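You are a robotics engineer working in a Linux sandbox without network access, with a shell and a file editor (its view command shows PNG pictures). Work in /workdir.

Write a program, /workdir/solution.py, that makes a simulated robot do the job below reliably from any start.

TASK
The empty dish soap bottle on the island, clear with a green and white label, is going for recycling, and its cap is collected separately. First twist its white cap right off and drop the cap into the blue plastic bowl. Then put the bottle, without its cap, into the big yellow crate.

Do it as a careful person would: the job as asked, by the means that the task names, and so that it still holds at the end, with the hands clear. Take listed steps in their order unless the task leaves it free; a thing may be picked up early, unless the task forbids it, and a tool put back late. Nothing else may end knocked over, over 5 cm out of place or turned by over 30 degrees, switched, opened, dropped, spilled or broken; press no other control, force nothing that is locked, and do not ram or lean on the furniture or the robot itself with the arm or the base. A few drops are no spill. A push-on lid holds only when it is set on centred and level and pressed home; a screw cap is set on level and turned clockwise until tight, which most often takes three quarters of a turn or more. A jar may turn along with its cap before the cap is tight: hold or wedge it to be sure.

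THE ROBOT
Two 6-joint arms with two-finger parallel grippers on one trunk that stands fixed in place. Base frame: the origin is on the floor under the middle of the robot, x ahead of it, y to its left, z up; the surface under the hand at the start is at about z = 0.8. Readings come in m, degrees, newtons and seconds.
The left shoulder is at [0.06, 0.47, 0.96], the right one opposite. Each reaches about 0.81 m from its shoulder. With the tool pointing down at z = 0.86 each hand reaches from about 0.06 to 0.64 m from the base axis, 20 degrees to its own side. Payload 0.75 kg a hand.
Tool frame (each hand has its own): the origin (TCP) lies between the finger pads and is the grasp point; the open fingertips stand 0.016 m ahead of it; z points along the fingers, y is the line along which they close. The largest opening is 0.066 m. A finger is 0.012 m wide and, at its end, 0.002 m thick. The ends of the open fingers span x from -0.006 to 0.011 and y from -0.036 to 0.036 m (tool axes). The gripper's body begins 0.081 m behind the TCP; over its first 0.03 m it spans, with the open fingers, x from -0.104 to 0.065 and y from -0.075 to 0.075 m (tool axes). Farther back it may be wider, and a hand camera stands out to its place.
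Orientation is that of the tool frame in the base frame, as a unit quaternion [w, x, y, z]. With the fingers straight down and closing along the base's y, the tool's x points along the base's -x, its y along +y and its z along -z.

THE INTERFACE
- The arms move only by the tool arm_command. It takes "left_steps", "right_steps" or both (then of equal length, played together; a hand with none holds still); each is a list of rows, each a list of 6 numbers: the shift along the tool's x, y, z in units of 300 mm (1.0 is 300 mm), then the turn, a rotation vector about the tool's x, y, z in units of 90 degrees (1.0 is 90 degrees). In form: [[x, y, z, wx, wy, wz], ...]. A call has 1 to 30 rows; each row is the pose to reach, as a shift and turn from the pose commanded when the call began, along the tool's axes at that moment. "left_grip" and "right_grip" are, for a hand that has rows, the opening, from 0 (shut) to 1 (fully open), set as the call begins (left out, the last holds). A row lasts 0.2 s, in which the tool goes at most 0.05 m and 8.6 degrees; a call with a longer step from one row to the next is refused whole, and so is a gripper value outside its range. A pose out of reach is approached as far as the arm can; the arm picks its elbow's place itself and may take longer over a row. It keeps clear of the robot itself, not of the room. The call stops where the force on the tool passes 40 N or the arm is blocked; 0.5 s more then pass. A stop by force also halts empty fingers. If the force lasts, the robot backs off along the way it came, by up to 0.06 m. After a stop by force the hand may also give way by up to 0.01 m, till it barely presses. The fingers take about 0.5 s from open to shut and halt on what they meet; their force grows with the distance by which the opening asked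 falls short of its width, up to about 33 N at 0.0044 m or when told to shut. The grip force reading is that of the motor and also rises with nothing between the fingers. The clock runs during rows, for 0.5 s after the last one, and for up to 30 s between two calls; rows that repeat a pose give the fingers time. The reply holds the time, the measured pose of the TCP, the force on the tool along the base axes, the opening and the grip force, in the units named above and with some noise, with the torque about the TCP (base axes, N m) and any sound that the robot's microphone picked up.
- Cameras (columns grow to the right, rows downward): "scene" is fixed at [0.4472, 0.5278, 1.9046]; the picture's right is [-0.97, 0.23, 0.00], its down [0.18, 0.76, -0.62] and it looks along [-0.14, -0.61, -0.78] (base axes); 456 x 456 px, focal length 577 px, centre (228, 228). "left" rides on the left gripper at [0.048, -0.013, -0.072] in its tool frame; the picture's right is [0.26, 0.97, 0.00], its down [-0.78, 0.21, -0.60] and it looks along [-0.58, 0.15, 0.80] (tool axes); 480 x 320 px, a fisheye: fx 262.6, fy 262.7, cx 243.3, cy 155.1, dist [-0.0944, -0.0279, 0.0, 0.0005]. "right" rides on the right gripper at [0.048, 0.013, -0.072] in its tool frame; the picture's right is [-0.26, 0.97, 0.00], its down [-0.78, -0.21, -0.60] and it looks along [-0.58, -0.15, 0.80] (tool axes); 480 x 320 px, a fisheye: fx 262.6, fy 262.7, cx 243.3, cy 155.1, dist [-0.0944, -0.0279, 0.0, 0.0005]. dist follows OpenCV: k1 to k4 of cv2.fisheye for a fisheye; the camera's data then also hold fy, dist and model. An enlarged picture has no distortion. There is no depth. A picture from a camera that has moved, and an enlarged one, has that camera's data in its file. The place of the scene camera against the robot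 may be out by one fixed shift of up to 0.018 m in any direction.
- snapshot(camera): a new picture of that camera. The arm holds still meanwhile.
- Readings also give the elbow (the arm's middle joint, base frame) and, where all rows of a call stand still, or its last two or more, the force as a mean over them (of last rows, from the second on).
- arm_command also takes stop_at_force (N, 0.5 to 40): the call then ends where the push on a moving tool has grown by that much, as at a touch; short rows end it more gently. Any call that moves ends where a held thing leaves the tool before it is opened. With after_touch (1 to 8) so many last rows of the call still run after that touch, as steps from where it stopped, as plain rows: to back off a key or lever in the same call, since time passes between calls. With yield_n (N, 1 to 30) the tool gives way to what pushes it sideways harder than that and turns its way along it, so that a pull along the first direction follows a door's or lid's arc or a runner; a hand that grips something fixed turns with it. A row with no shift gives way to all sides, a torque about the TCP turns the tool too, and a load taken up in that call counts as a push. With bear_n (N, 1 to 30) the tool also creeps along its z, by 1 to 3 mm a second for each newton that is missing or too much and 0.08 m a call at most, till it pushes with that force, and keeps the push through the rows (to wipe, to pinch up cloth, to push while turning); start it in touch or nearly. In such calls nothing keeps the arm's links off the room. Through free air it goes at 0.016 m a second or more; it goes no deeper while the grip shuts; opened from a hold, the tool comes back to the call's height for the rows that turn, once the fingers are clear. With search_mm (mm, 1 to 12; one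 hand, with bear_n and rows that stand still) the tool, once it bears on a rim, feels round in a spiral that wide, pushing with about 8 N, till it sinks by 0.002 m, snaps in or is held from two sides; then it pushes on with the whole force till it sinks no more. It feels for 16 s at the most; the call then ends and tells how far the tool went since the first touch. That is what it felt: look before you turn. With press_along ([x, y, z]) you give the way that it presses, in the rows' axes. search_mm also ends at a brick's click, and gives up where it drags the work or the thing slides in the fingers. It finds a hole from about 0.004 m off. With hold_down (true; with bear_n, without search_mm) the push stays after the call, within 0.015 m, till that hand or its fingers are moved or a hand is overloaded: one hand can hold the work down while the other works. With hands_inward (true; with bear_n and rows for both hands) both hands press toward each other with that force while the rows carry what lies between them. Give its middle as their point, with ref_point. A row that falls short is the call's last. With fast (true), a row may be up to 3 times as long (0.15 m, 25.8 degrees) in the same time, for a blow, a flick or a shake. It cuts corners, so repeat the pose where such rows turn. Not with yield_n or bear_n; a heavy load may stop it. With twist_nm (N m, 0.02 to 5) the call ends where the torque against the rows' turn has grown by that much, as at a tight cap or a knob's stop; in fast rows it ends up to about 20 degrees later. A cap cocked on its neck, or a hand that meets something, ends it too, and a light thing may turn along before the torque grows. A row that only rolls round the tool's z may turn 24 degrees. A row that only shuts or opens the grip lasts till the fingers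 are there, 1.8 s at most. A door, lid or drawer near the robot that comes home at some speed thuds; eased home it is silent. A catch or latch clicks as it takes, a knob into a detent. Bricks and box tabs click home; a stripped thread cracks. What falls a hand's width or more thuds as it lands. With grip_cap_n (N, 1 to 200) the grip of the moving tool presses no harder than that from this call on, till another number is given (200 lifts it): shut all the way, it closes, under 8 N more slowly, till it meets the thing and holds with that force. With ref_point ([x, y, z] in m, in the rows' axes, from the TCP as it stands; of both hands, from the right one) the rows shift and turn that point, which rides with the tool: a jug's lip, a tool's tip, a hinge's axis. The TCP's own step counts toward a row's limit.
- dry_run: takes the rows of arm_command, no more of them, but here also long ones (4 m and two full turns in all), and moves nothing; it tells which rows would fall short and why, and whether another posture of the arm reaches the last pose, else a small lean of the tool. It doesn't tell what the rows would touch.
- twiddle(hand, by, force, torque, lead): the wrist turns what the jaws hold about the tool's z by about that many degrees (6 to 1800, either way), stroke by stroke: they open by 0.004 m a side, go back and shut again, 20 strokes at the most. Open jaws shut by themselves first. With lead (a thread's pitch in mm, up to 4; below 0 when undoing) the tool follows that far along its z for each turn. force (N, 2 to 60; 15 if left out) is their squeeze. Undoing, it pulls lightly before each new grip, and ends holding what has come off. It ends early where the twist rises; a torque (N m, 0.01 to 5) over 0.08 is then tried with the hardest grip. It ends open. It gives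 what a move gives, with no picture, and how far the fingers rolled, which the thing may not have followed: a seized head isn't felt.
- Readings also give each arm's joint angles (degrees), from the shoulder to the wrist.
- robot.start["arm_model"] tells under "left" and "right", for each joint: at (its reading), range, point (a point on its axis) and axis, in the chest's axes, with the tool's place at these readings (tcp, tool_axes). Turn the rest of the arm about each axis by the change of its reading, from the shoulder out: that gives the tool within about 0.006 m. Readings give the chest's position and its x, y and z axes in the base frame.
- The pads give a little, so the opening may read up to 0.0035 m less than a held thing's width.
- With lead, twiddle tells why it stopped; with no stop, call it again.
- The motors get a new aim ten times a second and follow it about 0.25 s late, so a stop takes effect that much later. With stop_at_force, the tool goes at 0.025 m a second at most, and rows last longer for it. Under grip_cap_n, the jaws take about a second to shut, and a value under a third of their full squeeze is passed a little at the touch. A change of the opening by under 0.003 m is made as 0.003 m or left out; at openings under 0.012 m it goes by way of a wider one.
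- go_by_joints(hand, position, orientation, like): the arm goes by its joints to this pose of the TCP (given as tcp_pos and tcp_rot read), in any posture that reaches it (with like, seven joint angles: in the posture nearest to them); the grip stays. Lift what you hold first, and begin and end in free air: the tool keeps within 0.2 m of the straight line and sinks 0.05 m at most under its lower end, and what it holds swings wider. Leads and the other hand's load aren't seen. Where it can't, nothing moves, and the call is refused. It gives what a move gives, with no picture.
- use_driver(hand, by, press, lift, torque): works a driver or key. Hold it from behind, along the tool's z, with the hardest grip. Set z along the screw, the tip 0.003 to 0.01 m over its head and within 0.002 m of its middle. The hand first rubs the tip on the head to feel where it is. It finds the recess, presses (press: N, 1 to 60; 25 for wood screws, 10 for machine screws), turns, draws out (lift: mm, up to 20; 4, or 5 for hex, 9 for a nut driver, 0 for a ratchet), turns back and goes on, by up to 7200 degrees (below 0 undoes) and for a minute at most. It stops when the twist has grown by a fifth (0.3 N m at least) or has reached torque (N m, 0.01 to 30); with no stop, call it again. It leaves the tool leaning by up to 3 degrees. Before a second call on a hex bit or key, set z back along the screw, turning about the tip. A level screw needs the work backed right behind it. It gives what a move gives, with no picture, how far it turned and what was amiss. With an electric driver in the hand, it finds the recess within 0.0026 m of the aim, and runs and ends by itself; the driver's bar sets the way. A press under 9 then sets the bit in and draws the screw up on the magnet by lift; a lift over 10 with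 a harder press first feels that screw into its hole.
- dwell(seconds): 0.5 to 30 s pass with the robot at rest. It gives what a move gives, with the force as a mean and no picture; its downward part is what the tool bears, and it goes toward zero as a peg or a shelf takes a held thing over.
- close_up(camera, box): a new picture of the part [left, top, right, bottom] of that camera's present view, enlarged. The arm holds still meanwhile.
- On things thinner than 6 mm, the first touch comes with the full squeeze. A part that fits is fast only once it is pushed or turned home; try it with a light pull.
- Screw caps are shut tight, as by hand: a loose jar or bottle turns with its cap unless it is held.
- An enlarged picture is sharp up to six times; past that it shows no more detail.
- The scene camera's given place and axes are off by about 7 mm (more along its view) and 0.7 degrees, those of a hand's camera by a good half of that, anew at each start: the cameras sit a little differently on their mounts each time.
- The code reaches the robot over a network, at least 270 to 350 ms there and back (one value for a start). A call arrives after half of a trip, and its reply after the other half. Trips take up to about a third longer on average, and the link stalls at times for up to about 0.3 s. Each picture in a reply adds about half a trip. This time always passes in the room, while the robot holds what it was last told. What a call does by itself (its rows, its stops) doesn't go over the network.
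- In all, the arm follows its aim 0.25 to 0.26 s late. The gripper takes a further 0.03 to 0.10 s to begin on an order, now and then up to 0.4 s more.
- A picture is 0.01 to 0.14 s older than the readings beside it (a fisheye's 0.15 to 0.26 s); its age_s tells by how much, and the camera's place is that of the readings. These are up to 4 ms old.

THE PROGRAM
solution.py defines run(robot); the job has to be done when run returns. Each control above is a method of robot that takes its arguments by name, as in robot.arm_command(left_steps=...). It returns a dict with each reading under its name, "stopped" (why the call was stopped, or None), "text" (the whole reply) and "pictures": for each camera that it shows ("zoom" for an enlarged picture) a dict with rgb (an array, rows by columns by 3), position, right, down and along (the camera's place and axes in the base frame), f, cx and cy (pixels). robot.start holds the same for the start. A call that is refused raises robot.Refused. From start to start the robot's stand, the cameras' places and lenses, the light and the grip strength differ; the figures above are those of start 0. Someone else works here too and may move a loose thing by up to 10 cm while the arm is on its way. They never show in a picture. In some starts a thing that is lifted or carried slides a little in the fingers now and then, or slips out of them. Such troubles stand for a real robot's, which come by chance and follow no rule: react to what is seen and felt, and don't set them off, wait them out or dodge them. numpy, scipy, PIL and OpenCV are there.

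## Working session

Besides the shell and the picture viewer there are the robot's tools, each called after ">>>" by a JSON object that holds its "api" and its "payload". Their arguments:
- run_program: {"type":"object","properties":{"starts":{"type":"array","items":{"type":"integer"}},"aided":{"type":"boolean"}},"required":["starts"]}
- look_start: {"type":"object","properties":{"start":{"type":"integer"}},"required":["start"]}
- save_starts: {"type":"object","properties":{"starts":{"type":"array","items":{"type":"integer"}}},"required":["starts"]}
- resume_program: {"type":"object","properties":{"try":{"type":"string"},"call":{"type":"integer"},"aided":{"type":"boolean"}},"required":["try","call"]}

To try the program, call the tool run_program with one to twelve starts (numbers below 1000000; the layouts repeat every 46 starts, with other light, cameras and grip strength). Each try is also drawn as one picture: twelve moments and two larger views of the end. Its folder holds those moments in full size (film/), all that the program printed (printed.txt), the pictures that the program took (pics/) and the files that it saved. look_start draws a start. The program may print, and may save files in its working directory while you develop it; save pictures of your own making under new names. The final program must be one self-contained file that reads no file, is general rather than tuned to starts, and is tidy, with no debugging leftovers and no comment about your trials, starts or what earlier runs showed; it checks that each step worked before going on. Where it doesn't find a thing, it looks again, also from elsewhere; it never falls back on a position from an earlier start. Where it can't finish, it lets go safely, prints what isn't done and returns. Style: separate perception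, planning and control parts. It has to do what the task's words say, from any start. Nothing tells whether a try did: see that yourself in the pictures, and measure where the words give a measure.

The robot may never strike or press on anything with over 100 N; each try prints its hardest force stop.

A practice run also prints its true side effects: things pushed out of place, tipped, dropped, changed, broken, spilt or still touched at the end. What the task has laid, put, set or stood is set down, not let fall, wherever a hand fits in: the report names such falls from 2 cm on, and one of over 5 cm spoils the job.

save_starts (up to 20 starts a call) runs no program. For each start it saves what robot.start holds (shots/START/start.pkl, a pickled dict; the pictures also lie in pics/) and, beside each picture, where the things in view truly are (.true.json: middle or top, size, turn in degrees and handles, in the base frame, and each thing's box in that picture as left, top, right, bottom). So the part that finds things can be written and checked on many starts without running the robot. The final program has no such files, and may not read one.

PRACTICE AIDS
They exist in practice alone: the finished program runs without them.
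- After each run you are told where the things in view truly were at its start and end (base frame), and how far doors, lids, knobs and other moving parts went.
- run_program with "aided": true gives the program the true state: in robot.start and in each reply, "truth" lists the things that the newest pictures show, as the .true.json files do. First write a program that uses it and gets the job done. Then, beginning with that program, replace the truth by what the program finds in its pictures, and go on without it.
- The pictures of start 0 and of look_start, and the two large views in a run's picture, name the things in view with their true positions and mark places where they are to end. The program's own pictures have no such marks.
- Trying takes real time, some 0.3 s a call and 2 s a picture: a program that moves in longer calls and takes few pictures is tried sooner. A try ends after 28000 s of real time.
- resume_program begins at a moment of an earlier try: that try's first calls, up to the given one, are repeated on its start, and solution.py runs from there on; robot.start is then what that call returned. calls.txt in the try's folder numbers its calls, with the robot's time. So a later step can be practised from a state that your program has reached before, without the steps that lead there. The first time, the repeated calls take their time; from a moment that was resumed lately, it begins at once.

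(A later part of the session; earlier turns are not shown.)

View /workdir/pics/a.png

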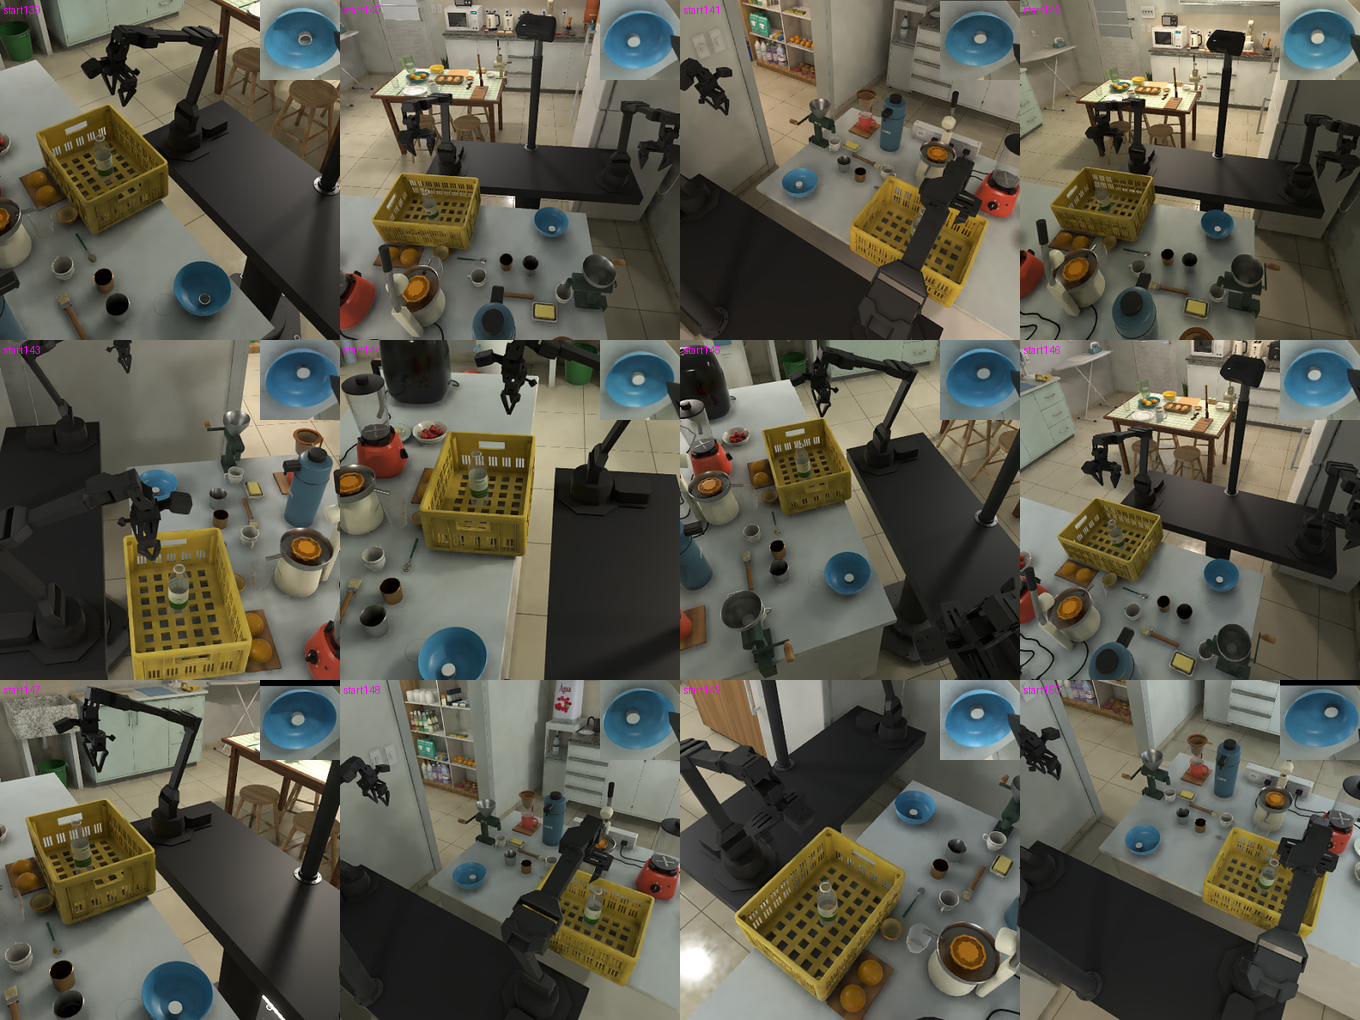

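```bash
cd /workdir && cat build.sh && ./build.sh final && wc solution.py && awk 'length>120' solution.py | head && python3 -m pyflakes solution.py 2>&1 | head; sed -n 1,330p solution.py
```

```text
#!/bin/bash
cd /workdir
cat src/a_head.py src/b_percept.py src/b2_find.py src/c_plan.py src/d_control.py src/e_job.py > solution.py
[ "$1" = final ] || cat dev/wrap.py >> solution.py
python3 -m py_compile solution.py && rm -rf __pycache__
 1414  7553 66083 solution.py
python3.13: No module named pyflakes
"""Twist the cap off the dish soap bottle, drop it in the blue bowl and stand the bottle in the yellow crate.

The left hand holds the bottle from the side while the right hand unscrews the cap from above. The right hand
then takes the cap to the bowl and carries the bottle by its body into the crate. Every grasp is aimed with the
hand's own camera, because the arms' readings are less exact than the room that the fingers have.

Parts: geometry, perception, planning, control, and the job's steps. Lengths are in metres, angles in degrees.
"""
import itertools
from collections.abc import Callable
from contextlib import suppress
from dataclasses import dataclass, replace
from functools import partial

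import cv2
import numpy as np
from scipy import ndimage
from scipy.optimize import least_squares, minimize
from scipy.spatial.transform import Rotation

# The things' own measures. Heights on the bottle count from its foot.
TABLE_Z = 0.80
BODY_RADIUS, MIDDLE, BODY_TOP = 0.0295, 0.110, 0.160
BAND_BOTTOM, BAND_MIDDLE, BAND_TOP, LABEL_TOP = 0.043, 0.0574, 0.0717, 0.120
CAP_RADIUS, CAP_BOTTOM, CAP_TOP = 0.0161, 0.2005, 0.216
RING_INNER, RING_OUTER, RING_BOTTOM, RING_TOP = 0.0127, 0.0157, 0.195, 0.1971
BOWL_RADIUS, BOWL_HEIGHT = 0.080, 0.060
CRATE_SIZE, CRATE_HEIGHT, CRATE_FLOOR = (0.30, 0.40), 0.170, 0.012

UP = np.array([0.0, 0.0, 1.0])


# ------------------------------------------------------------------------------------------------ geometry

def unit(vectors):
    vectors = np.asarray(vectors, float)
    return vectors / (np.linalg.norm(vectors, axis=-1, keepdims=True) + 1e-12)


def across(vector, axis):
    """The part of a vector that is square to a unit axis."""
    return vector - axis * (vector @ axis)


def within(value, limits):
    return limits[0] < value < limits[1]


def rotation(vector):
    return Rotation.from_rotvec(vector, degrees=True).as_matrix()


def rotation_vector(matrix):
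    return Rotation.from_matrix(matrix).as_rotvec(degrees=True)


def angle_between(a, b):
    return float(np.degrees(np.arccos(np.clip(unit(a) @ unit(b), -1, 1))))


def swing(a, b):
    """The smallest rotation that takes direction a to direction b."""
    return rotation(unit(np.cross(a, b)) * angle_between(a, b))


def at_height(point, z):
    return np.array([point[0], point[1], z])


def level(heading):
    return np.array([np.cos(np.radians(heading)), np.sin(np.radians(heading)), 0.0])


def heading_of(vector):
    return float(np.degrees(np.arctan2(vector[1], vector[0])))


@dataclass
class Pose:
    """A tool's place and axes."""
    point: np.ndarray
    axes: np.ndarray

    def shifted(self, shift):
        return Pose(self.point + shift, self.axes)

    def backed(self, distance):
        return self.shifted(-distance * self.axes[:, 2])

    def rolled(self, angle):
        return Pose(self.point, self.axes @ rotation(angle * UP))

    def local(self, points):
        return (points - self.point) @ self.axes


@dataclass
class Sighting:
    """Where the bottle or its cap is: its foot, its axis, and how much of its outline bore that out."""
    foot: np.ndarray
    axis: np.ndarray
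    support: float = 0.0
    capped: bool = False

    @property
    def upright(self):
        return self.axis[2] > 0.7

    def at(self, height):
        return self.foot + height * self.axis


# ---------------------------------------------------------------------------------------------- perception

FAIR, GOOD, SURE = 0.45, 0.58, 0.70       # the share of an outline on edges: to follow a thing, to find it, to be sure
CAP_ON_TABLE, CAP_IN_BOWL = 0.02, 0.5     # the least contrast of the loose cap against either ground
DIRECTIONS = 12                           # edge directions that the coarse search tells apart
EDGE, GREEN_EDGE, BRIGHT_EDGE = range(3)  # any edge; green on its inner side; brighter on its inner side


class View:
    """A picture with its camera, and the colour and edge maps that are made from it.

    `enlarge`, where the camera offers it, gives a sharper view of a box in the picture.
    """

    def __init__(self, picture, enlarge=None):
        self.rgb, self.enlarge, self._responses = np.asarray(picture["rgb"]), enlarge, []
        self.size = np.array(self.rgb.shape[1::-1])
        self.eye = np.array(picture["position"], float)
        left, _, right = np.linalg.svd(np.column_stack([picture[k] for k in ("right", "down", "along")]))
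        self.axes = left @ right
        self.focal = np.array([picture["f"], picture.get("fy", picture["f"])], float)
        self.centre = np.array([picture["cx"], picture["cy"]], float)
        self.fisheye = np.array(picture["dist"], float) if picture.get("model") == "fisheye" else None
        self.log = np.log(cv2.GaussianBlur(self.rgb.astype(np.float32), (0, 0), 0.7) + 12)
        red, green, blue = np.moveaxis(self.log, 2, 0)
        self.green = green - np.maximum(red, blue) > 0.17
        self.blue = (blue - red > 0.42) & (blue > green - 0.03)
        self.yellow = (np.minimum(red, green) - blue > 0.45) & (red - green < 0.42) & (green - red < 0.15)
        self.dark = (self.log.max(axis=2) < np.log(85)) & (np.ptp(self.log, axis=2) < 0.22)

    def _bend(self, theta):
        return theta * np.polyval([*self.fisheye[::-1], 1.0], theta ** 2)

    def project(self, points):
        local = (np.asarray(points) - self.eye) @ self.axes
        if self.fisheye is None:
            return local[..., :2] / np.maximum(local[..., 2:], 1e-3) * self.focal + self.centre
        theta = np.arctan2(np.hypot(local[..., 0], local[..., 1]), local[..., 2])
        radius = self._bend(np.minimum(theta, 1.2)) + 5 * np.maximum(theta - 1.2, 0)
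        return unit(local[..., :2]) * radius[..., None] * self.focal + self.centre

    def rays(self, pixels):
        flat = (np.asarray(pixels, float) - self.centre) / self.focal
        if self.fisheye is None:
            return unit(np.concatenate([flat, np.ones_like(flat[..., :1])], axis=-1)) @ self.axes.T
        table = np.linspace(0, 1.2, 200)
        theta = np.interp(np.linalg.norm(flat, axis=-1), self._bend(table), table)[..., None]
        return np.concatenate([unit(flat) * np.sin(theta), np.cos(theta)], axis=-1) @ self.axes.T

    def on_level(self, pixel, z):
        """The point at height z that a pixel shows, or None."""
        ray = self.rays(pixel)
        reach = (z - self.eye[2]) / ray[2] if abs(ray[2]) > 0.05 else -1
        return self.eye + reach * ray if reach > 0 else None

    def holds(self, pixels):
        inside = np.all((pixels > 2) & (pixels < self.size - 2), axis=-1)
        if self.fisheye is not None:
            inside &= np.linalg.norm((pixels - self.centre) / self.focal, axis=-1) < 0.9
        return inside

    def scale(self, point):
        """Pixels to the metre at a point."""
        return self.focal[0] / np.linalg.norm(point - self.eye)

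    def hide(self, point, radius):
        """Counts what lies behind a ball as hidden, like what lies behind the dark fingers."""
        columns, rows = np.meshgrid(*(np.arange(n) + 0.5 for n in self.size))
        u, v = self.project(point)
        self.dark |= np.hypot(columns - u, rows - v) < radius * self.scale(point)

    def closer(self, point, radius):
        """The sharpest view to be had of what lies within a radius of a point."""
        if self.enlarge is None:
            return self
        half = min(radius * self.scale(point), self.size.min() / 2)
        middle = np.clip(self.project(point), half, self.size - half)
        return self.enlarge(np.r_[middle - half, middle + half].round().astype(int).tolist())

    @staticmethod
    def sample(image, pixels):
        where = [pixels[..., 1] - 0.5, pixels[..., 0] - 0.5]
        return ndimage.map_coordinates(np.asarray(image, np.float32), where, order=1, mode="nearest")

    def responses(self):
        """How well each pixel's neighbourhood suits an edge with each normal, 0 to 1."""
        if not self._responses:
            smooth = cv2.GaussianBlur(self.log, (0, 0), 0.8)
            gx, gy = (cv2.Sobel(smooth, cv2.CV_32F, dx, 1 - dx, ksize=3) / 8 for dx in (1, 0))
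            turns = np.arange(DIRECTIONS) * np.pi / DIRECTIONS
            slopes = [np.linalg.norm(gx * np.float32(np.cos(a)) + gy * np.float32(np.sin(a)), axis=2) for a in turns]
            for k, slope in enumerate(slopes):
                clean = np.maximum(slope - 2.0 * slopes[(k + DIRECTIONS // 2) % DIRECTIONS], 0)
                spread = cv2.dilate(clean / (clean + 0.025), np.ones((3, 3), np.uint8))
                self._responses.append(cv2.GaussianBlur(spread, (0, 0), 1.0))
        return self._responses


@dataclass
class Outline:
    """Points on a thing's visible edges, each with the edge's direction, a way to its inner side and its kind."""
    points: np.ndarray
    along: np.ndarray
    inward: np.ndarray
    kinds: np.ndarray

    @staticmethod
    def join(parts):
        return Outline(*map(np.concatenate, zip(*((p.points, p.along, p.inward, p.kinds) for p in parts))))

    def seen_in(self, view):
        """The points' pixels and the edges' normals there, which point to the inner side."""
        pixels = view.project(self.points)
        tangents = unit(view.project(self.points + 1e-4 * self.along) - pixels)
        normals = tangents[:, ::-1] * [1, -1]
        inner = np.sum((view.project(self.points + 1e-4 * self.inward) - pixels) * normals, axis=1)
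        return pixels, normals * np.where(inner < 0, -1, 1)[:, None]


class RoundThing:
    """Draws the rims and sides of something round for an eye, whose height along the axis tells which rims show."""

    def __init__(self, sighting, eye, eye_height):
        self.sighting, self.axis, self.eye_height = sighting, sighting.axis, eye_height
        offset = across(eye - sighting.foot, self.axis)
        self.distance, self.near = np.linalg.norm(offset), unit(offset)
        self.side = np.cross(self.axis, self.near)

    def _radial(self, turns):
        return np.cos(turns)[:, None] * self.near + np.sin(turns)[:, None] * self.side

    def _limb(self, radius):
        return np.arccos(min(radius / max(self.distance, 1e-6), 0.95))

    def rim(self, height, radius, count, front, body, kind=EDGE):
        """The front or back arc of a rim. Body is +1 where the wall rises from the rim and -1 where it hangs."""
        limb = self._limb(radius)
        share = (np.arange(count) + 0.5) / count * 2 - 1
        radial = self._radial(0.92 * limb * share if front else np.pi + (np.pi - limb) * share)
        inward = np.tile(body * self.axis, (count, 1)) if front else -radial
        return Outline(self.sighting.at(height) + radius * radial, np.cross(self.axis, radial), inward,
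                       np.full(count, kind))

    def sides(self, bottom, top, radius, count, kind=EDGE):
        heights = np.tile(bottom + (top - bottom) * (np.arange(count) + 0.5) / count, 2)
        radial = self._radial(np.repeat([-1, 1], count) * self._limb(radius))
        return Outline(self.sighting.foot + heights[:, None] * self.axis + radius * radial,
                       np.tile(self.axis, (2 * count, 1)), -radial, np.full(2 * count, kind))


def band_outline(thing):
    """The label's green lower part."""
    return [thing.rim(BAND_BOTTOM, BODY_RADIUS, 10, True, +1, GREEN_EDGE),
            thing.rim(BAND_TOP, BODY_RADIUS, 14, True, -1, GREEN_EDGE),
            thing.sides(BAND_BOTTOM, BAND_TOP, BODY_RADIUS, 4, GREEN_EDGE)]


def label_outline(thing):
    """The label's white upper part."""
    parts = [thing.sides(BAND_TOP, LABEL_TOP, BODY_RADIUS, 10), thing.rim(LABEL_TOP, BODY_RADIUS, 16, True, -1)]
    if thing.eye_height > LABEL_TOP + 0.02:
        parts.append(thing.rim(LABEL_TOP, BODY_RADIUS, 16, False, -1))
    return parts


def cap_outline(thing):
    if thing.eye_height > CAP_TOP:
        return [thing.rim(CAP_TOP, CAP_RADIUS, 30, False, -1, BRIGHT_EDGE),
                thing.rim(CAP_BOTTOM, CAP_RADIUS, 12, True, +1),
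                thing.sides(CAP_BOTTOM, CAP_TOP, CAP_RADIUS, 3, BRIGHT_EDGE)]
    return [thing.rim(CAP_TOP, CAP_RADIUS, 14, True, -1),
            thing.rim(RING_BOTTOM, RING_OUTER, 16, False, +1),
            thing.sides(CAP_BOTTOM, CAP_TOP, CAP_RADIUS, 6)]


def ring_outline(thing):
    """The white ring that stays on the neck."""
    upper, lower = (RING_TOP, RING_BOTTOM) if thing.eye_height > RING_TOP else (RING_BOTTOM, RING_TOP)
    body = 1 if upper > lower else -1
    return [thing.rim(upper, RING_OUTER, 20, False, body), thing.rim(lower, RING_OUTER, 16, True, body),
            thing.rim(upper, RING_INNER, 12, True, -body), thing.rim(upper, RING_INNER, 12, False, body)]


def capped_bottle(thing):
    return band_outline(thing) + label_outline(thing) + cap_outline(thing)


def open_bottle(thing):
    return band_outline(thing) + label_outline(thing) + ring_outline(thing)


def upper_bottle(thing):
    """What a hand that takes the bottle from above keeps in view."""
    return label_outline(thing) + ring_outline(thing)


def edges_near(view, pixels, normals, kinds, reach):
    """For each outline point, the offset along its normal to the likeliest edge, and that edge's strength."""
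    offsets = np.arange(-reach - 1, reach + 1.01, 0.25)
    line = pixels[:, None] + normals[:, None] * offsets[:, None]
    tangents = (normals[:, ::-1] * [1, -1])[:, None]
    colour = np.stack([sum(view.sample(view.log[..., c], line + k * tangents) for k in (-1.2, 0, 1.2)) / 3
                       for c in range(3)], axis=-1)
    step, offsets = colour[:, 8:] - colour[:, :-8], offsets[4:-4]
    strength = np.linalg.norm(step, axis=2) / np.sqrt(3)
    greener = step[..., 1] - (step[..., 0] + step[..., 2]) / 2 > 0.01
    brighter = step.sum(axis=2) > 0
    strength *= np.where(kinds[:, None] == GREEN_EDGE, greener, np.where(kinds[:, None] == BRIGHT_EDGE, brighter, True))
    peaks = strength >= ndimage.maximum_filter1d(strength, 7, axis=1)
    peaks[:, [0, -1]] = False
    merit = peaks * strength / (strength + 0.06) * np.exp(-(offsets / reach) ** 2)
    best = merit.argmax(axis=1)
    rows = np.arange(len(best))
    return offsets[best], strength[rows, best] * peaks[rows, best]


class Aligner:
    """Finds a round thing in a view by laying its outline over the picture's edges.
```

```bash
cd /workdir && sed -n 331,760p solution.py
```

```text
    The unknowns are the shift of a point on its axis (at the height `pivot`) and the lean of the axis. They are
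    counted in units of how far the guess may be out: `spread` in metres and `lean` in degrees.
    """

    def __init__(self, view, shape, guess, pivot, spread, lean):
        self.view, self.shape, self.guess, self.pivot, self.spread, self.lean = view, shape, guess, pivot, spread, lean
        sight = unit(guess.at(pivot) - view.eye)
        sideways = unit(np.cross(guess.axis, sight))
        self.shifts = np.array([sideways, np.cross(sight, sideways), sight])
        self.leans = np.array([sideways, np.cross(guess.axis, sideways)])

    def sighting(self, x):
        axis = unit(self.guess.axis + np.radians(self.lean) * x[3:] @ self.leans)
        return Sighting(self.guess.at(self.pivot) + self.spread * x[:3] @ self.shifts - self.pivot * axis, axis)

    def outline(self, x):
        eye_height = (self.view.eye - self.guess.foot) @ self.guess.axis
        return Outline.join(self.shape(RoundThing(self.sighting(x), self.view.eye, eye_height)))

    def pixels(self, x):
        return self.view.project(self.outline(x).points)

    def _trial_values(self, k):
        """Values of an unknown that lie close enough for one of them to match the picture's shape."""
        moved = self.pixels(np.eye(5)[k]) - self.pixels(np.zeros(5))
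        change = np.percentile(np.linalg.norm(moved - moved.mean(axis=0), axis=1), 80)
        count = int(np.clip(np.round(1.8 * change / 4.0), 0, 3))
        return np.linspace(-1.8, 1.8, 2 * count + 3)[1:-1] * (count + 1) / (count + 0.5)

    def candidates(self, keep):
        """Slides the outline, at several distances and leans, over the picture and returns the best matches."""
        view = self.view
        sigma = self.spread * view.scale(self.guess.at(self.pivot))
        reach = int(np.clip(2.5 * sigma, 6, 110))
        grid = np.arange(-reach, reach + 1)
        far = 0.012 * (grid[:, None] ** 2 + grid ** 2) / sigma ** 2
        pad = 2 * reach + 1
        maps = [np.pad(m, pad, constant_values=0.15) for m in view.responses()]
        green = np.pad(cv2.blur(view.green.astype(np.float32), (3, 3)), pad, constant_values=0.3)
        found = []
        for rest in itertools.product(*(self._trial_values(k) for k in (2, 3, 4))):
            x = np.array([0, 0, *rest])
            outline = self.outline(x)
            pixels, normals = outline.seen_in(view)
            which = np.round(np.arctan2(normals[:, 1], normals[:, 0]) / np.pi * DIRECTIONS).astype(int) % DIRECTIONS
            total = np.zeros((pad, pad), np.float32)
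            for pixel, normal, k, kind in zip(pixels, normals, which, outline.kinds):
                u, v = np.clip(pixel, 2 - reach, view.size + reach - 3).astype(int) + pad - reach
                patch = maps[k][v:v + pad, u:u + pad]
                if kind == GREEN_EDGE:
                    u, v = np.array([u, v]) + np.round(2 * normal).astype(int)
                    patch = patch * (0.4 + green[v:v + pad, u:u + pad])
                total += patch
            total = total / len(pixels) - far - 0.006 * x @ x
            v, u = np.unravel_index(total.argmax(), total.shape)
            found.append((total[v, u], x, pixels + [u - reach, v - reach]))
        found.sort(key=lambda f: -f[0])
        return [least_squares(lambda y: np.r_[(self.pixels(y) - goal).ravel() / 4, y], x, max_nfev=8).x
                for _, x, goal in found[:keep]]

    def refine(self, x):
        """Pulls the outline onto the nearest edges; returns the unknowns and the share of it that lies on edges."""
        for reach in (5, 3.5, 2.5, 2, 2):
            outline = self.outline(x)
            pixels, normals = outline.seen_in(self.view)
            offsets, strength = edges_near(self.view, pixels, normals, outline.kinds, reach)
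            weights = self.view.holds(pixels) * strength / (strength + 0.05)
            slopes = np.stack([np.sum((self.pixels(x + 0.01 * e) - pixels) * normals, axis=1) / 0.01
                               for e in np.eye(5)], axis=1)
            change = np.zeros(5)
            for _ in range(6):
                firm = weights / (1 + ((slopes @ change - offsets) / (0.3 * reach)) ** 2)
                stiffness = slopes.T @ (slopes * firm[:, None]) + np.eye(5)
                change = np.linalg.solve(stiffness, slopes.T @ (firm * offsets) - x)
            x = x + change
        on_edge = (strength > 0.03) & (np.abs(slopes @ change - offsets) < 1.0) & self.view.holds(pixels)
        free = self.view.holds(pixels) & (self.view.sample(self.view.dark, pixels + 2 * normals) < 0.5)
        return x, np.sum(on_edge & free) / max(free.sum(), 0.6 * len(free))

    def best(self, keep=4):
        fits = [self.refine(x) for x in [np.zeros(5), *self.candidates(keep)]]
        x, support = max(fits, key=lambda fit: fit[1] - 0.008 * fit[0] @ fit[0])
        return replace(self.sighting(x), support=float(support))


# A finger's edges as its hand's camera sees them: (start, end, samples) in tool axes, y from the inner face.
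FINGER_EDGES = (((0.0144, 0.0138, -0.012), (0.0085, 0.0024, 0.016), 12),
                ((0.0075, 0.0002, 0.016), (-0.0001, 0.0002, 0.016), 3),
                ((-0.0011, 0.0001, 0.016), (-0.0189, 0.0049, -0.035), 16))
FINGER_CORE = (0.002, 0.006, -0.010)


def finger_outline(tool, opening):
    parts = []
    for side, (start, end, count) in itertools.product((-1, 1), FINGER_EDGES):
        start, end, core = (np.array([start, end, FINGER_CORE]) + [0, opening / 2, 0]) * [1, side, 1]
        points = start + (end - start) * np.linspace(0.12, 0.88, count)[:, None]
        parts.append(Outline(tool.point + points @ tool.axes.T, np.tile(tool.axes @ unit(end - start), (count, 1)),
                             (core - points) @ tool.axes.T, np.full(count, EDGE)))
    return Outline.join(parts)


def camera_offset(view, tool, opening, brightness):
    """How far a hand's camera sits from its given place, in tool axes, judged from the dark fingers' outline."""
    outline = finger_outline(tool, opening)
    _, normals = outline.seen_in(view)

    def pixels(offset):
        return view.project(outline.points - (offset @ tool.axes.T)[..., None, :])

    span = np.arange(-0.012, 0.0121, 0.0012)
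    trials = np.array(list(itertools.product(span, span, span[::2]))) @ (tool.axes.T @ view.axes).T
    soft = cv2.GaussianBlur(brightness, (0, 0), 1.5)
    tried = pixels(trials)
    darkening = view.sample(soft, tried - 3 * normals) - view.sample(soft, tried + 3 * normals)
    offset = trials[darkening.mean(axis=1).argmax()]
    for reach in (5, 2.5, 2):
        steps = np.arange(-reach - 1, reach + 1.01, 0.25)
        profile = view.sample(brightness, pixels(offset)[:, None] + normals[:, None] * steps[:, None])
        fall = profile[:, :-8] - profile[:, 8:]
        edge = pixels(offset) + normals * steps[4:-4][fall.argmax(axis=1), None]
        clear = fall.max(axis=1) > 0.1
        offset = least_squares(lambda o: np.r_[clear * np.sum((pixels(o) - edge) * normals, axis=1), o / 0.006],
                               offset, loss="soft_l1", f_scale=0.5, x_scale=0.001).x
    return offset, float(np.mean(clear & (np.abs(np.sum((pixels(offset) - edge) * normals, axis=1)) < 1)))


def on_island(points):
    """Whether points are on the part of the island that lies before the robot."""
    return (0.15 < points[..., 0]) & (points[..., 0] < 0.70) & (np.abs(points[..., 1]) < 0.75)


def patches(view, mask, least, z):
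    """The patches of a mask that lie over the island, the largest first: each one's pixels and middle at height z."""
    closed = ndimage.binary_closing(mask, iterations=2).astype(np.uint8)
    count, labels, stats, _ = cv2.connectedComponentsWithStats(closed)
    for k in sorted((k for k in range(1, count) if stats[k, 4] >= least), key=lambda k: -stats[k, 4]):
        pixels = np.argwhere(labels == k)[:, ::-1] + 0.5
        middle = view.on_level(pixels.mean(axis=0), z)
        if middle is not None and on_island(middle):
            yield pixels, middle


def fit_near(view, guess, shape, pivot, spread=0.005, lean=1.5):
    """The thing as a view shows it near a guess, or None if it isn't there."""
    seen = Aligner(view, shape, guess, pivot, spread, lean).best()
    near = np.linalg.norm(seen.at(pivot) - guess.at(pivot)) < 4 * spread
    return seen if near and seen.support > FAIR else None


def follow(view, last, shape, pivot):
    """The thing in a hand camera's next view: where it was, unless it surely fits better some way off, or None.

    A change of the arm's posture can shift the camera's true aim by centimetres.
    """
    near, far = fit_near(view, last, shape, pivot), fit_near(view, last, shape, pivot, 0.018, 4.0)
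    far = far and fit_near(view, far, shape, pivot)
    seen = far if far and (not near or far.support > near.support + 0.04) else near
    return seen if seen and (seen.support > SURE or np.linalg.norm(seen.at(pivot) - last.at(pivot)) < 0.02) else None


def likeliest(sightings):
    """The best supported of some sightings, or None if none is good. A sure one ends the search."""
    good = []
    for seen in sightings:
        if seen and seen.support > GOOD and on_island(seen.at(MIDDLE)):
            good.append(seen)
            if seen.support > SURE:
                break
    return max(good, key=lambda seen: seen.support, default=None)


def green_bands(view, z):
    """The middles of the green patches that could be the label's band at height z, the likeliest first."""
    bands = []
    for pixels, middle in patches(view, view.green, 8, z):
        slant = np.hypot(*unit(middle - view.eye)[:2])
        expected = 2 * BODY_RADIUS * (BAND_TOP - BAND_BOTTOM) * slant * view.scale(middle) ** 2
        bands.append((abs(np.log(len(pixels) / expected)), middle))
    return [middle for misfit, middle in sorted(bands, key=lambda band: band[0]) if misfit < 2.2]


def standing_guesses(view):
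    """Upright bottles that would explain the green patches in a view."""
    return [Sighting(at_height(band + 0.75 * BODY_RADIUS * unit(across(band - view.eye, UP)), TABLE_Z), UP)
            for band in green_bands(view, TABLE_Z + BAND_MIDDLE)[:3]]


def lying_guesses(view):
    """Lying bottles that would explain the green patches in a view, either way round, by the patches' shape."""
    def greenness(band, heading):
        axis = level(heading)
        near = unit(across(view.eye - band, axis))
        turns = np.radians(np.linspace(-60, 60, 9))[:, None]
        skin = band + BODY_RADIUS * (np.cos(turns) * near + np.sin(turns) * np.cross(axis, near))
        pixels = view.project(skin + np.linspace(BAND_BOTTOM, BAND_TOP, 5)[:, None, None] * axis - BAND_MIDDLE * axis)
        return view.sample(view.green, pixels - pixels.mean(axis=(0, 1)) + view.project(band)).mean()

    guesses = []
    for band in green_bands(view, TABLE_Z + 1.7 * BODY_RADIUS)[:2]:
        axis = level(max(range(0, 180, 5), key=partial(greenness, band)))
        middle = band - 0.7 * BODY_RADIUS * unit(across(view.eye - band, axis))
        guesses += [rested(Sighting(middle - BAND_MIDDLE * way, way)) for way in (axis, -axis)]
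    return guesses


def rested(bottle, sight=UP):
    """A sighting of the bottle, slid along the line of sight until it stands or lies on the table."""
    axis, z = (UP, TABLE_Z + MIDDLE) if bottle.upright else (unit(across(bottle.axis, UP)), TABLE_Z + BODY_RADIUS)
    middle = bottle.at(MIDDLE)
    return replace(bottle, foot=middle + sight * (z - middle[2]) / sight[2] - MIDDLE * axis, axis=axis)


def find_bottle(view):
    """The bottle wherever a view shows it: standing or lying, with its cap or without."""
    def fit(guess):
        close = view.closer(guess.at(MIDDLE), 0.14)
        pivot, lean = (MIDDLE, 2.5) if guess.upright else (BAND_TOP, 8.0)
        fits = [replace(seen, capped=shape is capped_bottle) for shape in (capped_bottle, open_bottle)
                if (seen := fit_near(close, guess, shape, pivot, 0.014, lean))]
        return max(fits, key=lambda seen: seen.support, default=None)

    best = likeliest(map(fit, standing_guesses(view) + lying_guesses(view)))
    return best and rested(best, best.at(MIDDLE) - view.eye)


def refind_bottle(view, expected, shape, pivot):
    """The bottle in a hand camera's first view of it: where it is expected, else at any patch of its green."""
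    guesses, lean = (standing_guesses, 4.0) if expected.upright else (lying_guesses, 8.0)
    return likeliest(fit_near(view, guess, shape, pivot, 0.02, lean) for guess in [expected, *guesses(view)[:2]])


def bottle_distance(bottle, points):
    heights = np.clip((points - bottle.foot) @ bottle.axis, 0, RING_TOP)
    radii = np.interp(heights, (BODY_TOP, RING_BOTTOM), (BODY_RADIUS, RING_OUTER))
    return np.linalg.norm(points - bottle.foot - heights[..., None] * bottle.axis, axis=-1) - radii


def bowl_wall(offsets, height):
    """How far level offsets from the bowl's middle lie outside its wall at a height."""
    flare = np.interp(height / BOWL_HEIGHT, (0, 0.25, 0.5, 1), (0.44, 0.66, 0.81, 1))
    return np.linalg.norm(offsets, axis=-1) - BOWL_RADIUS * flare


def crate_wall(offsets, _height):
    """How far level offsets from the crate's middle lie outside its wall."""
    return np.max(np.abs(offsets) - np.array(CRATE_SIZE) / 2, axis=-1)


@dataclass
class Container:
    """An open, upright container: its wall and height, the middle of its base, and its turn."""
    wall: Callable
    height: float
    foot: np.ndarray
    turn: float = 0.0

    def outside(self, points, height):
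        """How far points lie outside the wall, taken at a height."""
        return self.wall((points[..., :2] - self.foot[:2]) @ rotation(self.turn * UP)[:2, :2], height)

    def contains(self, point):
        return self.outside(point, self.height) < 0

    def distance(self, points):
        heights = points[..., 2] - self.foot[2]
        return np.maximum(self.outside(points, heights), heights - self.height)


def fit_container(view, mask, first, width):
    """Shifts and turns a container until its silhouette covers one colour, which dark things may hide.

    Returns how much of the colour it explains, the share of it that shows the colour, and the container.
    """
    scale = view.scale(first.foot + 0.6 * first.height * UP)
    middle = view.project(first.foot + 0.6 * first.height * UP)
    low, high = np.maximum(middle - 1.1 * width * scale, 0), np.minimum(middle + 1.1 * width * scale, view.size)
    pitch = max(np.sqrt(np.prod(high - low) / 5000), 1)
    grid = np.stack(np.meshgrid(*(np.arange(a + pitch / 2, b, pitch) for a, b in zip(low, high))), axis=-1)
    rays, coloured = view.rays(grid), view.sample(mask, grid)
    free = view.holds(grid) & (rays[..., 2] < -0.05) & ((view.sample(view.dark, grid) < 0.5) | (coloured > 0.5))
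    rays, coloured = rays[free], coloured[free]
    heights = np.linspace(0, first.height, 6)[:, None]
    crossings = view.eye + ((TABLE_Z + heights - view.eye[2]) / rays[:, 2])[..., None] * rays

    def placed(x):
        return replace(first, foot=first.foot + np.r_[x[:2] * width, 0], turn=first.turn + 90 * x[2])

    def covered(x):
        return np.clip(0.5 - placed(x).outside(crossings, heights).min(axis=0) * scale / (2 * pitch), 0, 1)

    options = dict(initial_simplex=np.vstack([np.zeros(3), 0.2 * np.eye(3)]), xatol=0.004, fatol=1)
    fit = minimize(lambda x: -covered(x) @ (coloured - 0.45), np.zeros(3), method="Nelder-Mead", options=options)
    container, inside = placed(fit.x), covered(fit.x)
    whole = (0.8 * width * view.scale(container.foot) / pitch) ** 2
    return -fit.fun / whole, inside @ coloured / max(inside.sum(), 0.4 * whole), container


def find_container(view, mask, wall, height, width, turns):
    fits = [fit_container(view, mask, Container(wall, height, at_height(middle, TABLE_Z), turn), width)
            for _, middle in itertools.islice(patches(view, mask, 60, TABLE_Z + 0.6 * height), 4) for turn in turns]
    _, support, container = max(fits, key=lambda fit: fit[0], default=(0, 0, None))
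    return container if support > 0.6 else None


def find_bowl(view):
    return find_container(view, view.blue, bowl_wall, BOWL_HEIGHT, 2 * BOWL_RADIUS, turns=(0,))


def find_crate(view):
    return find_container(view, view.yellow, crate_wall, CRATE_HEIGHT, max(CRATE_SIZE), turns=(0, 60, 120))


def in_plain_view(view, points, obstacles):
    """Whether the lines of sight to points pass well clear of obstacles, each of which gives its distance."""
    sight = (view.eye - points) / (view.eye[2] - points[..., 2:])
    return np.all([distance(points + rise * sight) > 0.02
                   for distance in obstacles for rise in np.arange(0, CAP_TOP, 0.015)], axis=0)


def cap_contrast(view, points):
    """How much warmer in tint than all round it a spot of the cap's size is, at each of these points.

    The spot has to look like a white thing as well: grey all over, light somewhere, and shaded somewhere. It may
    not lie on a finger, which is a dark shape that reaches in from the picture's edge.
    """
    def circles(radii, count):
        offsets = [radius * CAP_RADIUS * level(360 * k / count) for radius in radii for k in range(count)]
        return view.project(points[..., None, :] + offsets)

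    spot, rim, ring = circles((0.25, 0.55), 6), circles((0.6, 0.9, 1.2), 8), circles((1.8,), 12)
    warmth = cv2.GaussianBlur(view.log[..., 0] - view.log[..., 2], (0, 0), 1.0)
    brightness, grey = view.log.mean(axis=2), np.ptp(view.log, axis=2) < 0.3
    fingers = ~ndimage.binary_fill_holes(view.blue | ~view.dark)
    hidden = (view.sample(view.dark & ~view.blue, ring) > 0.5) | ~view.holds(ring)
    ground = np.sort(np.where(hidden, -1, view.sample(warmth, ring)), axis=-1)[..., -2]
    lightest = view.sample(brightness * (grey & ~view.dark), rim).max(axis=-1)
    in_view = np.all(view.holds(spot) & (view.sample(fingers, spot) < 0.5), axis=-1) & (hidden.mean(axis=-1) < 0.3)
    white = ((view.sample(grey, spot).mean(axis=-1) > 0.8) & (np.ptp(view.sample(brightness, rim), axis=-1) > 0.12)
             & (lightest > np.median(view.sample(brightness, ring), axis=-1) - 0.03))
    return (np.percentile(view.sample(warmth, spot), 25, axis=-1) - ground) * (in_view & white)


def find_loose_cap(view, near, reach, allowed=on_island, least=CAP_ON_TABLE):
    """The cap where it lies within reach of a point, at a place that is allowed, or None."""
    span = np.linspace(-reach, reach, int(np.clip(reach / 0.001, 40, 200)))
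    points = np.stack(np.meshgrid(near[0] + span, near[1] + span, [TABLE_Z + 0.010]), axis=-1)[:, :, 0]
    contrast = cap_contrast(view, points) * allowed(points)
    if contrast.max() < least:
        return None
    labels, _ = ndimage.label(contrast > 0.5 * contrast.max())
    return Sighting(at_height(points[labels == labels.flat[contrast.argmax()]].mean(axis=0), TABLE_Z), UP)


def find_cap_in_bowl(view):
    bowl = find_bowl(view)
    return bowl and find_loose_cap(view.closer(bowl.foot, 0.12), bowl.foot, BOWL_RADIUS,
                                   lambda points: bowl.outside(points, BOWL_HEIGHT / 4) < 0, CAP_IN_BOWL)


# ------------------------------------------------------------------------------------------------ planning

SHOULDERS = {"left": np.array([0.06, 0.47, 0.96]), "right": np.array([0.06, -0.47, 0.96])}
ARM_LENGTH, HAND_LENGTH = 0.606, 0.200    # from the shoulder to the wrist at full stretch; from there to the TCP
LEAST_SLACK, LEVEL_REACH = 0.015, 0.72    # beyond the level reach, the wrist of a level hand is stretched out
HOLD_GRIP, CAP_GRIP, CARRY_GRIP = 0.125, 0.218, 0.142   # the TCP's height on the bottle in each grasp
CLEAR_HEIGHT = TABLE_Z + CAP_TOP + 0.06   # the TCP passes over all the job's things at this height

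# Balls that fill the open hand: x, y, z in tool axes, and radius.
HAND_BALLS = np.array([(0.002, y, 0.010, 0.007) for y in (-0.033, 0.033)]
                      + [(0.0, y, -0.035, 0.018) for y in (-0.043, 0.043)]
                      + [(x, y, -0.100, 0.022) for x in (-0.085, -0.04, 0.005, 0.045) for y in (-0.055, 0.0, 0.055)]
                      + [(0.0, 0.0, z, 0.045) for z in (-0.15, -0.20)])


def bearing(side, point):
    return heading_of(point - SHOULDERS[side])


def spread_of(side, point):
    """How far a point is from a shoulder, measured level."""
    return np.linalg.norm(across(point - SHOULDERS[side], UP))


def aimed(side, point, pitch, vertical=UP):
    """A tool at a point, pitched down in its arm's own plane. `vertical` is the way up as its camera sees it."""
    normal = level(bearing(side, point) + 90)
    z = rotation((90 + pitch) * normal) @ unit(across(vertical, normal))
    y = unit(np.cross(vertical, z)) if pitch < 80 else normal
    return Pose(point, np.column_stack([np.cross(y, z), y, z]))


def standing_off(side, point, back, up, pitch):
    """A tool that stands above a point and nearer to its shoulder."""
    return aimed(side, point - back * level(bearing(side, point)) + up * UP, pitch)


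def slack(side, pose):
    """How much farther the arm could stretch than a pose needs."""
    return ARM_LENGTH - np.linalg.norm(pose.backed(HAND_LENGTH).point - SHOULDERS[side])


def drawn_in(side, pose):
    """A pose, brought as much nearer to the shoulder as the arm needs to reach it."""
    wrist = pose.backed(HAND_LENGTH).point
    room = np.sqrt(max((ARM_LENGTH - LEAST_SLACK) ** 2 - (wrist[2] - SHOULDERS[side][2]) ** 2, 0))
    return pose.shifted(-max(spread_of(side, wrist) - room, 0) * level(bearing(side, wrist)))


def carried(side, pose, place, z):
    """A pose taken round the shoulder to a height over a place, so that what is held keeps its lean."""
    swept = rotation((bearing(side, place) - bearing(side, pose.point)) * UP)
    return drawn_in(side, Pose(at_height(place, z), swept @ pose.axes))


def raised(side, pose):
    return carried(side, pose, pose.point, max(pose.point[2], CLEAR_HEIGHT))


def parked(side):
    return aimed(side, SHOULDERS[side] + [0.26, 0.0, 0.20], 80)


def vantages(side):
    """Poses from which a hand's camera sees its side of the island and the middle."""
    inward = -np.sign(SHOULDERS[side][1])
    return [aimed(side, SHOULDERS[side] + spread * level(inward * sweep) + 0.20 * UP, 90)
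            for sweep, spread in ((0, 0.22), (35, 0.30), (60, 0.28), (50, 0.42))]
```

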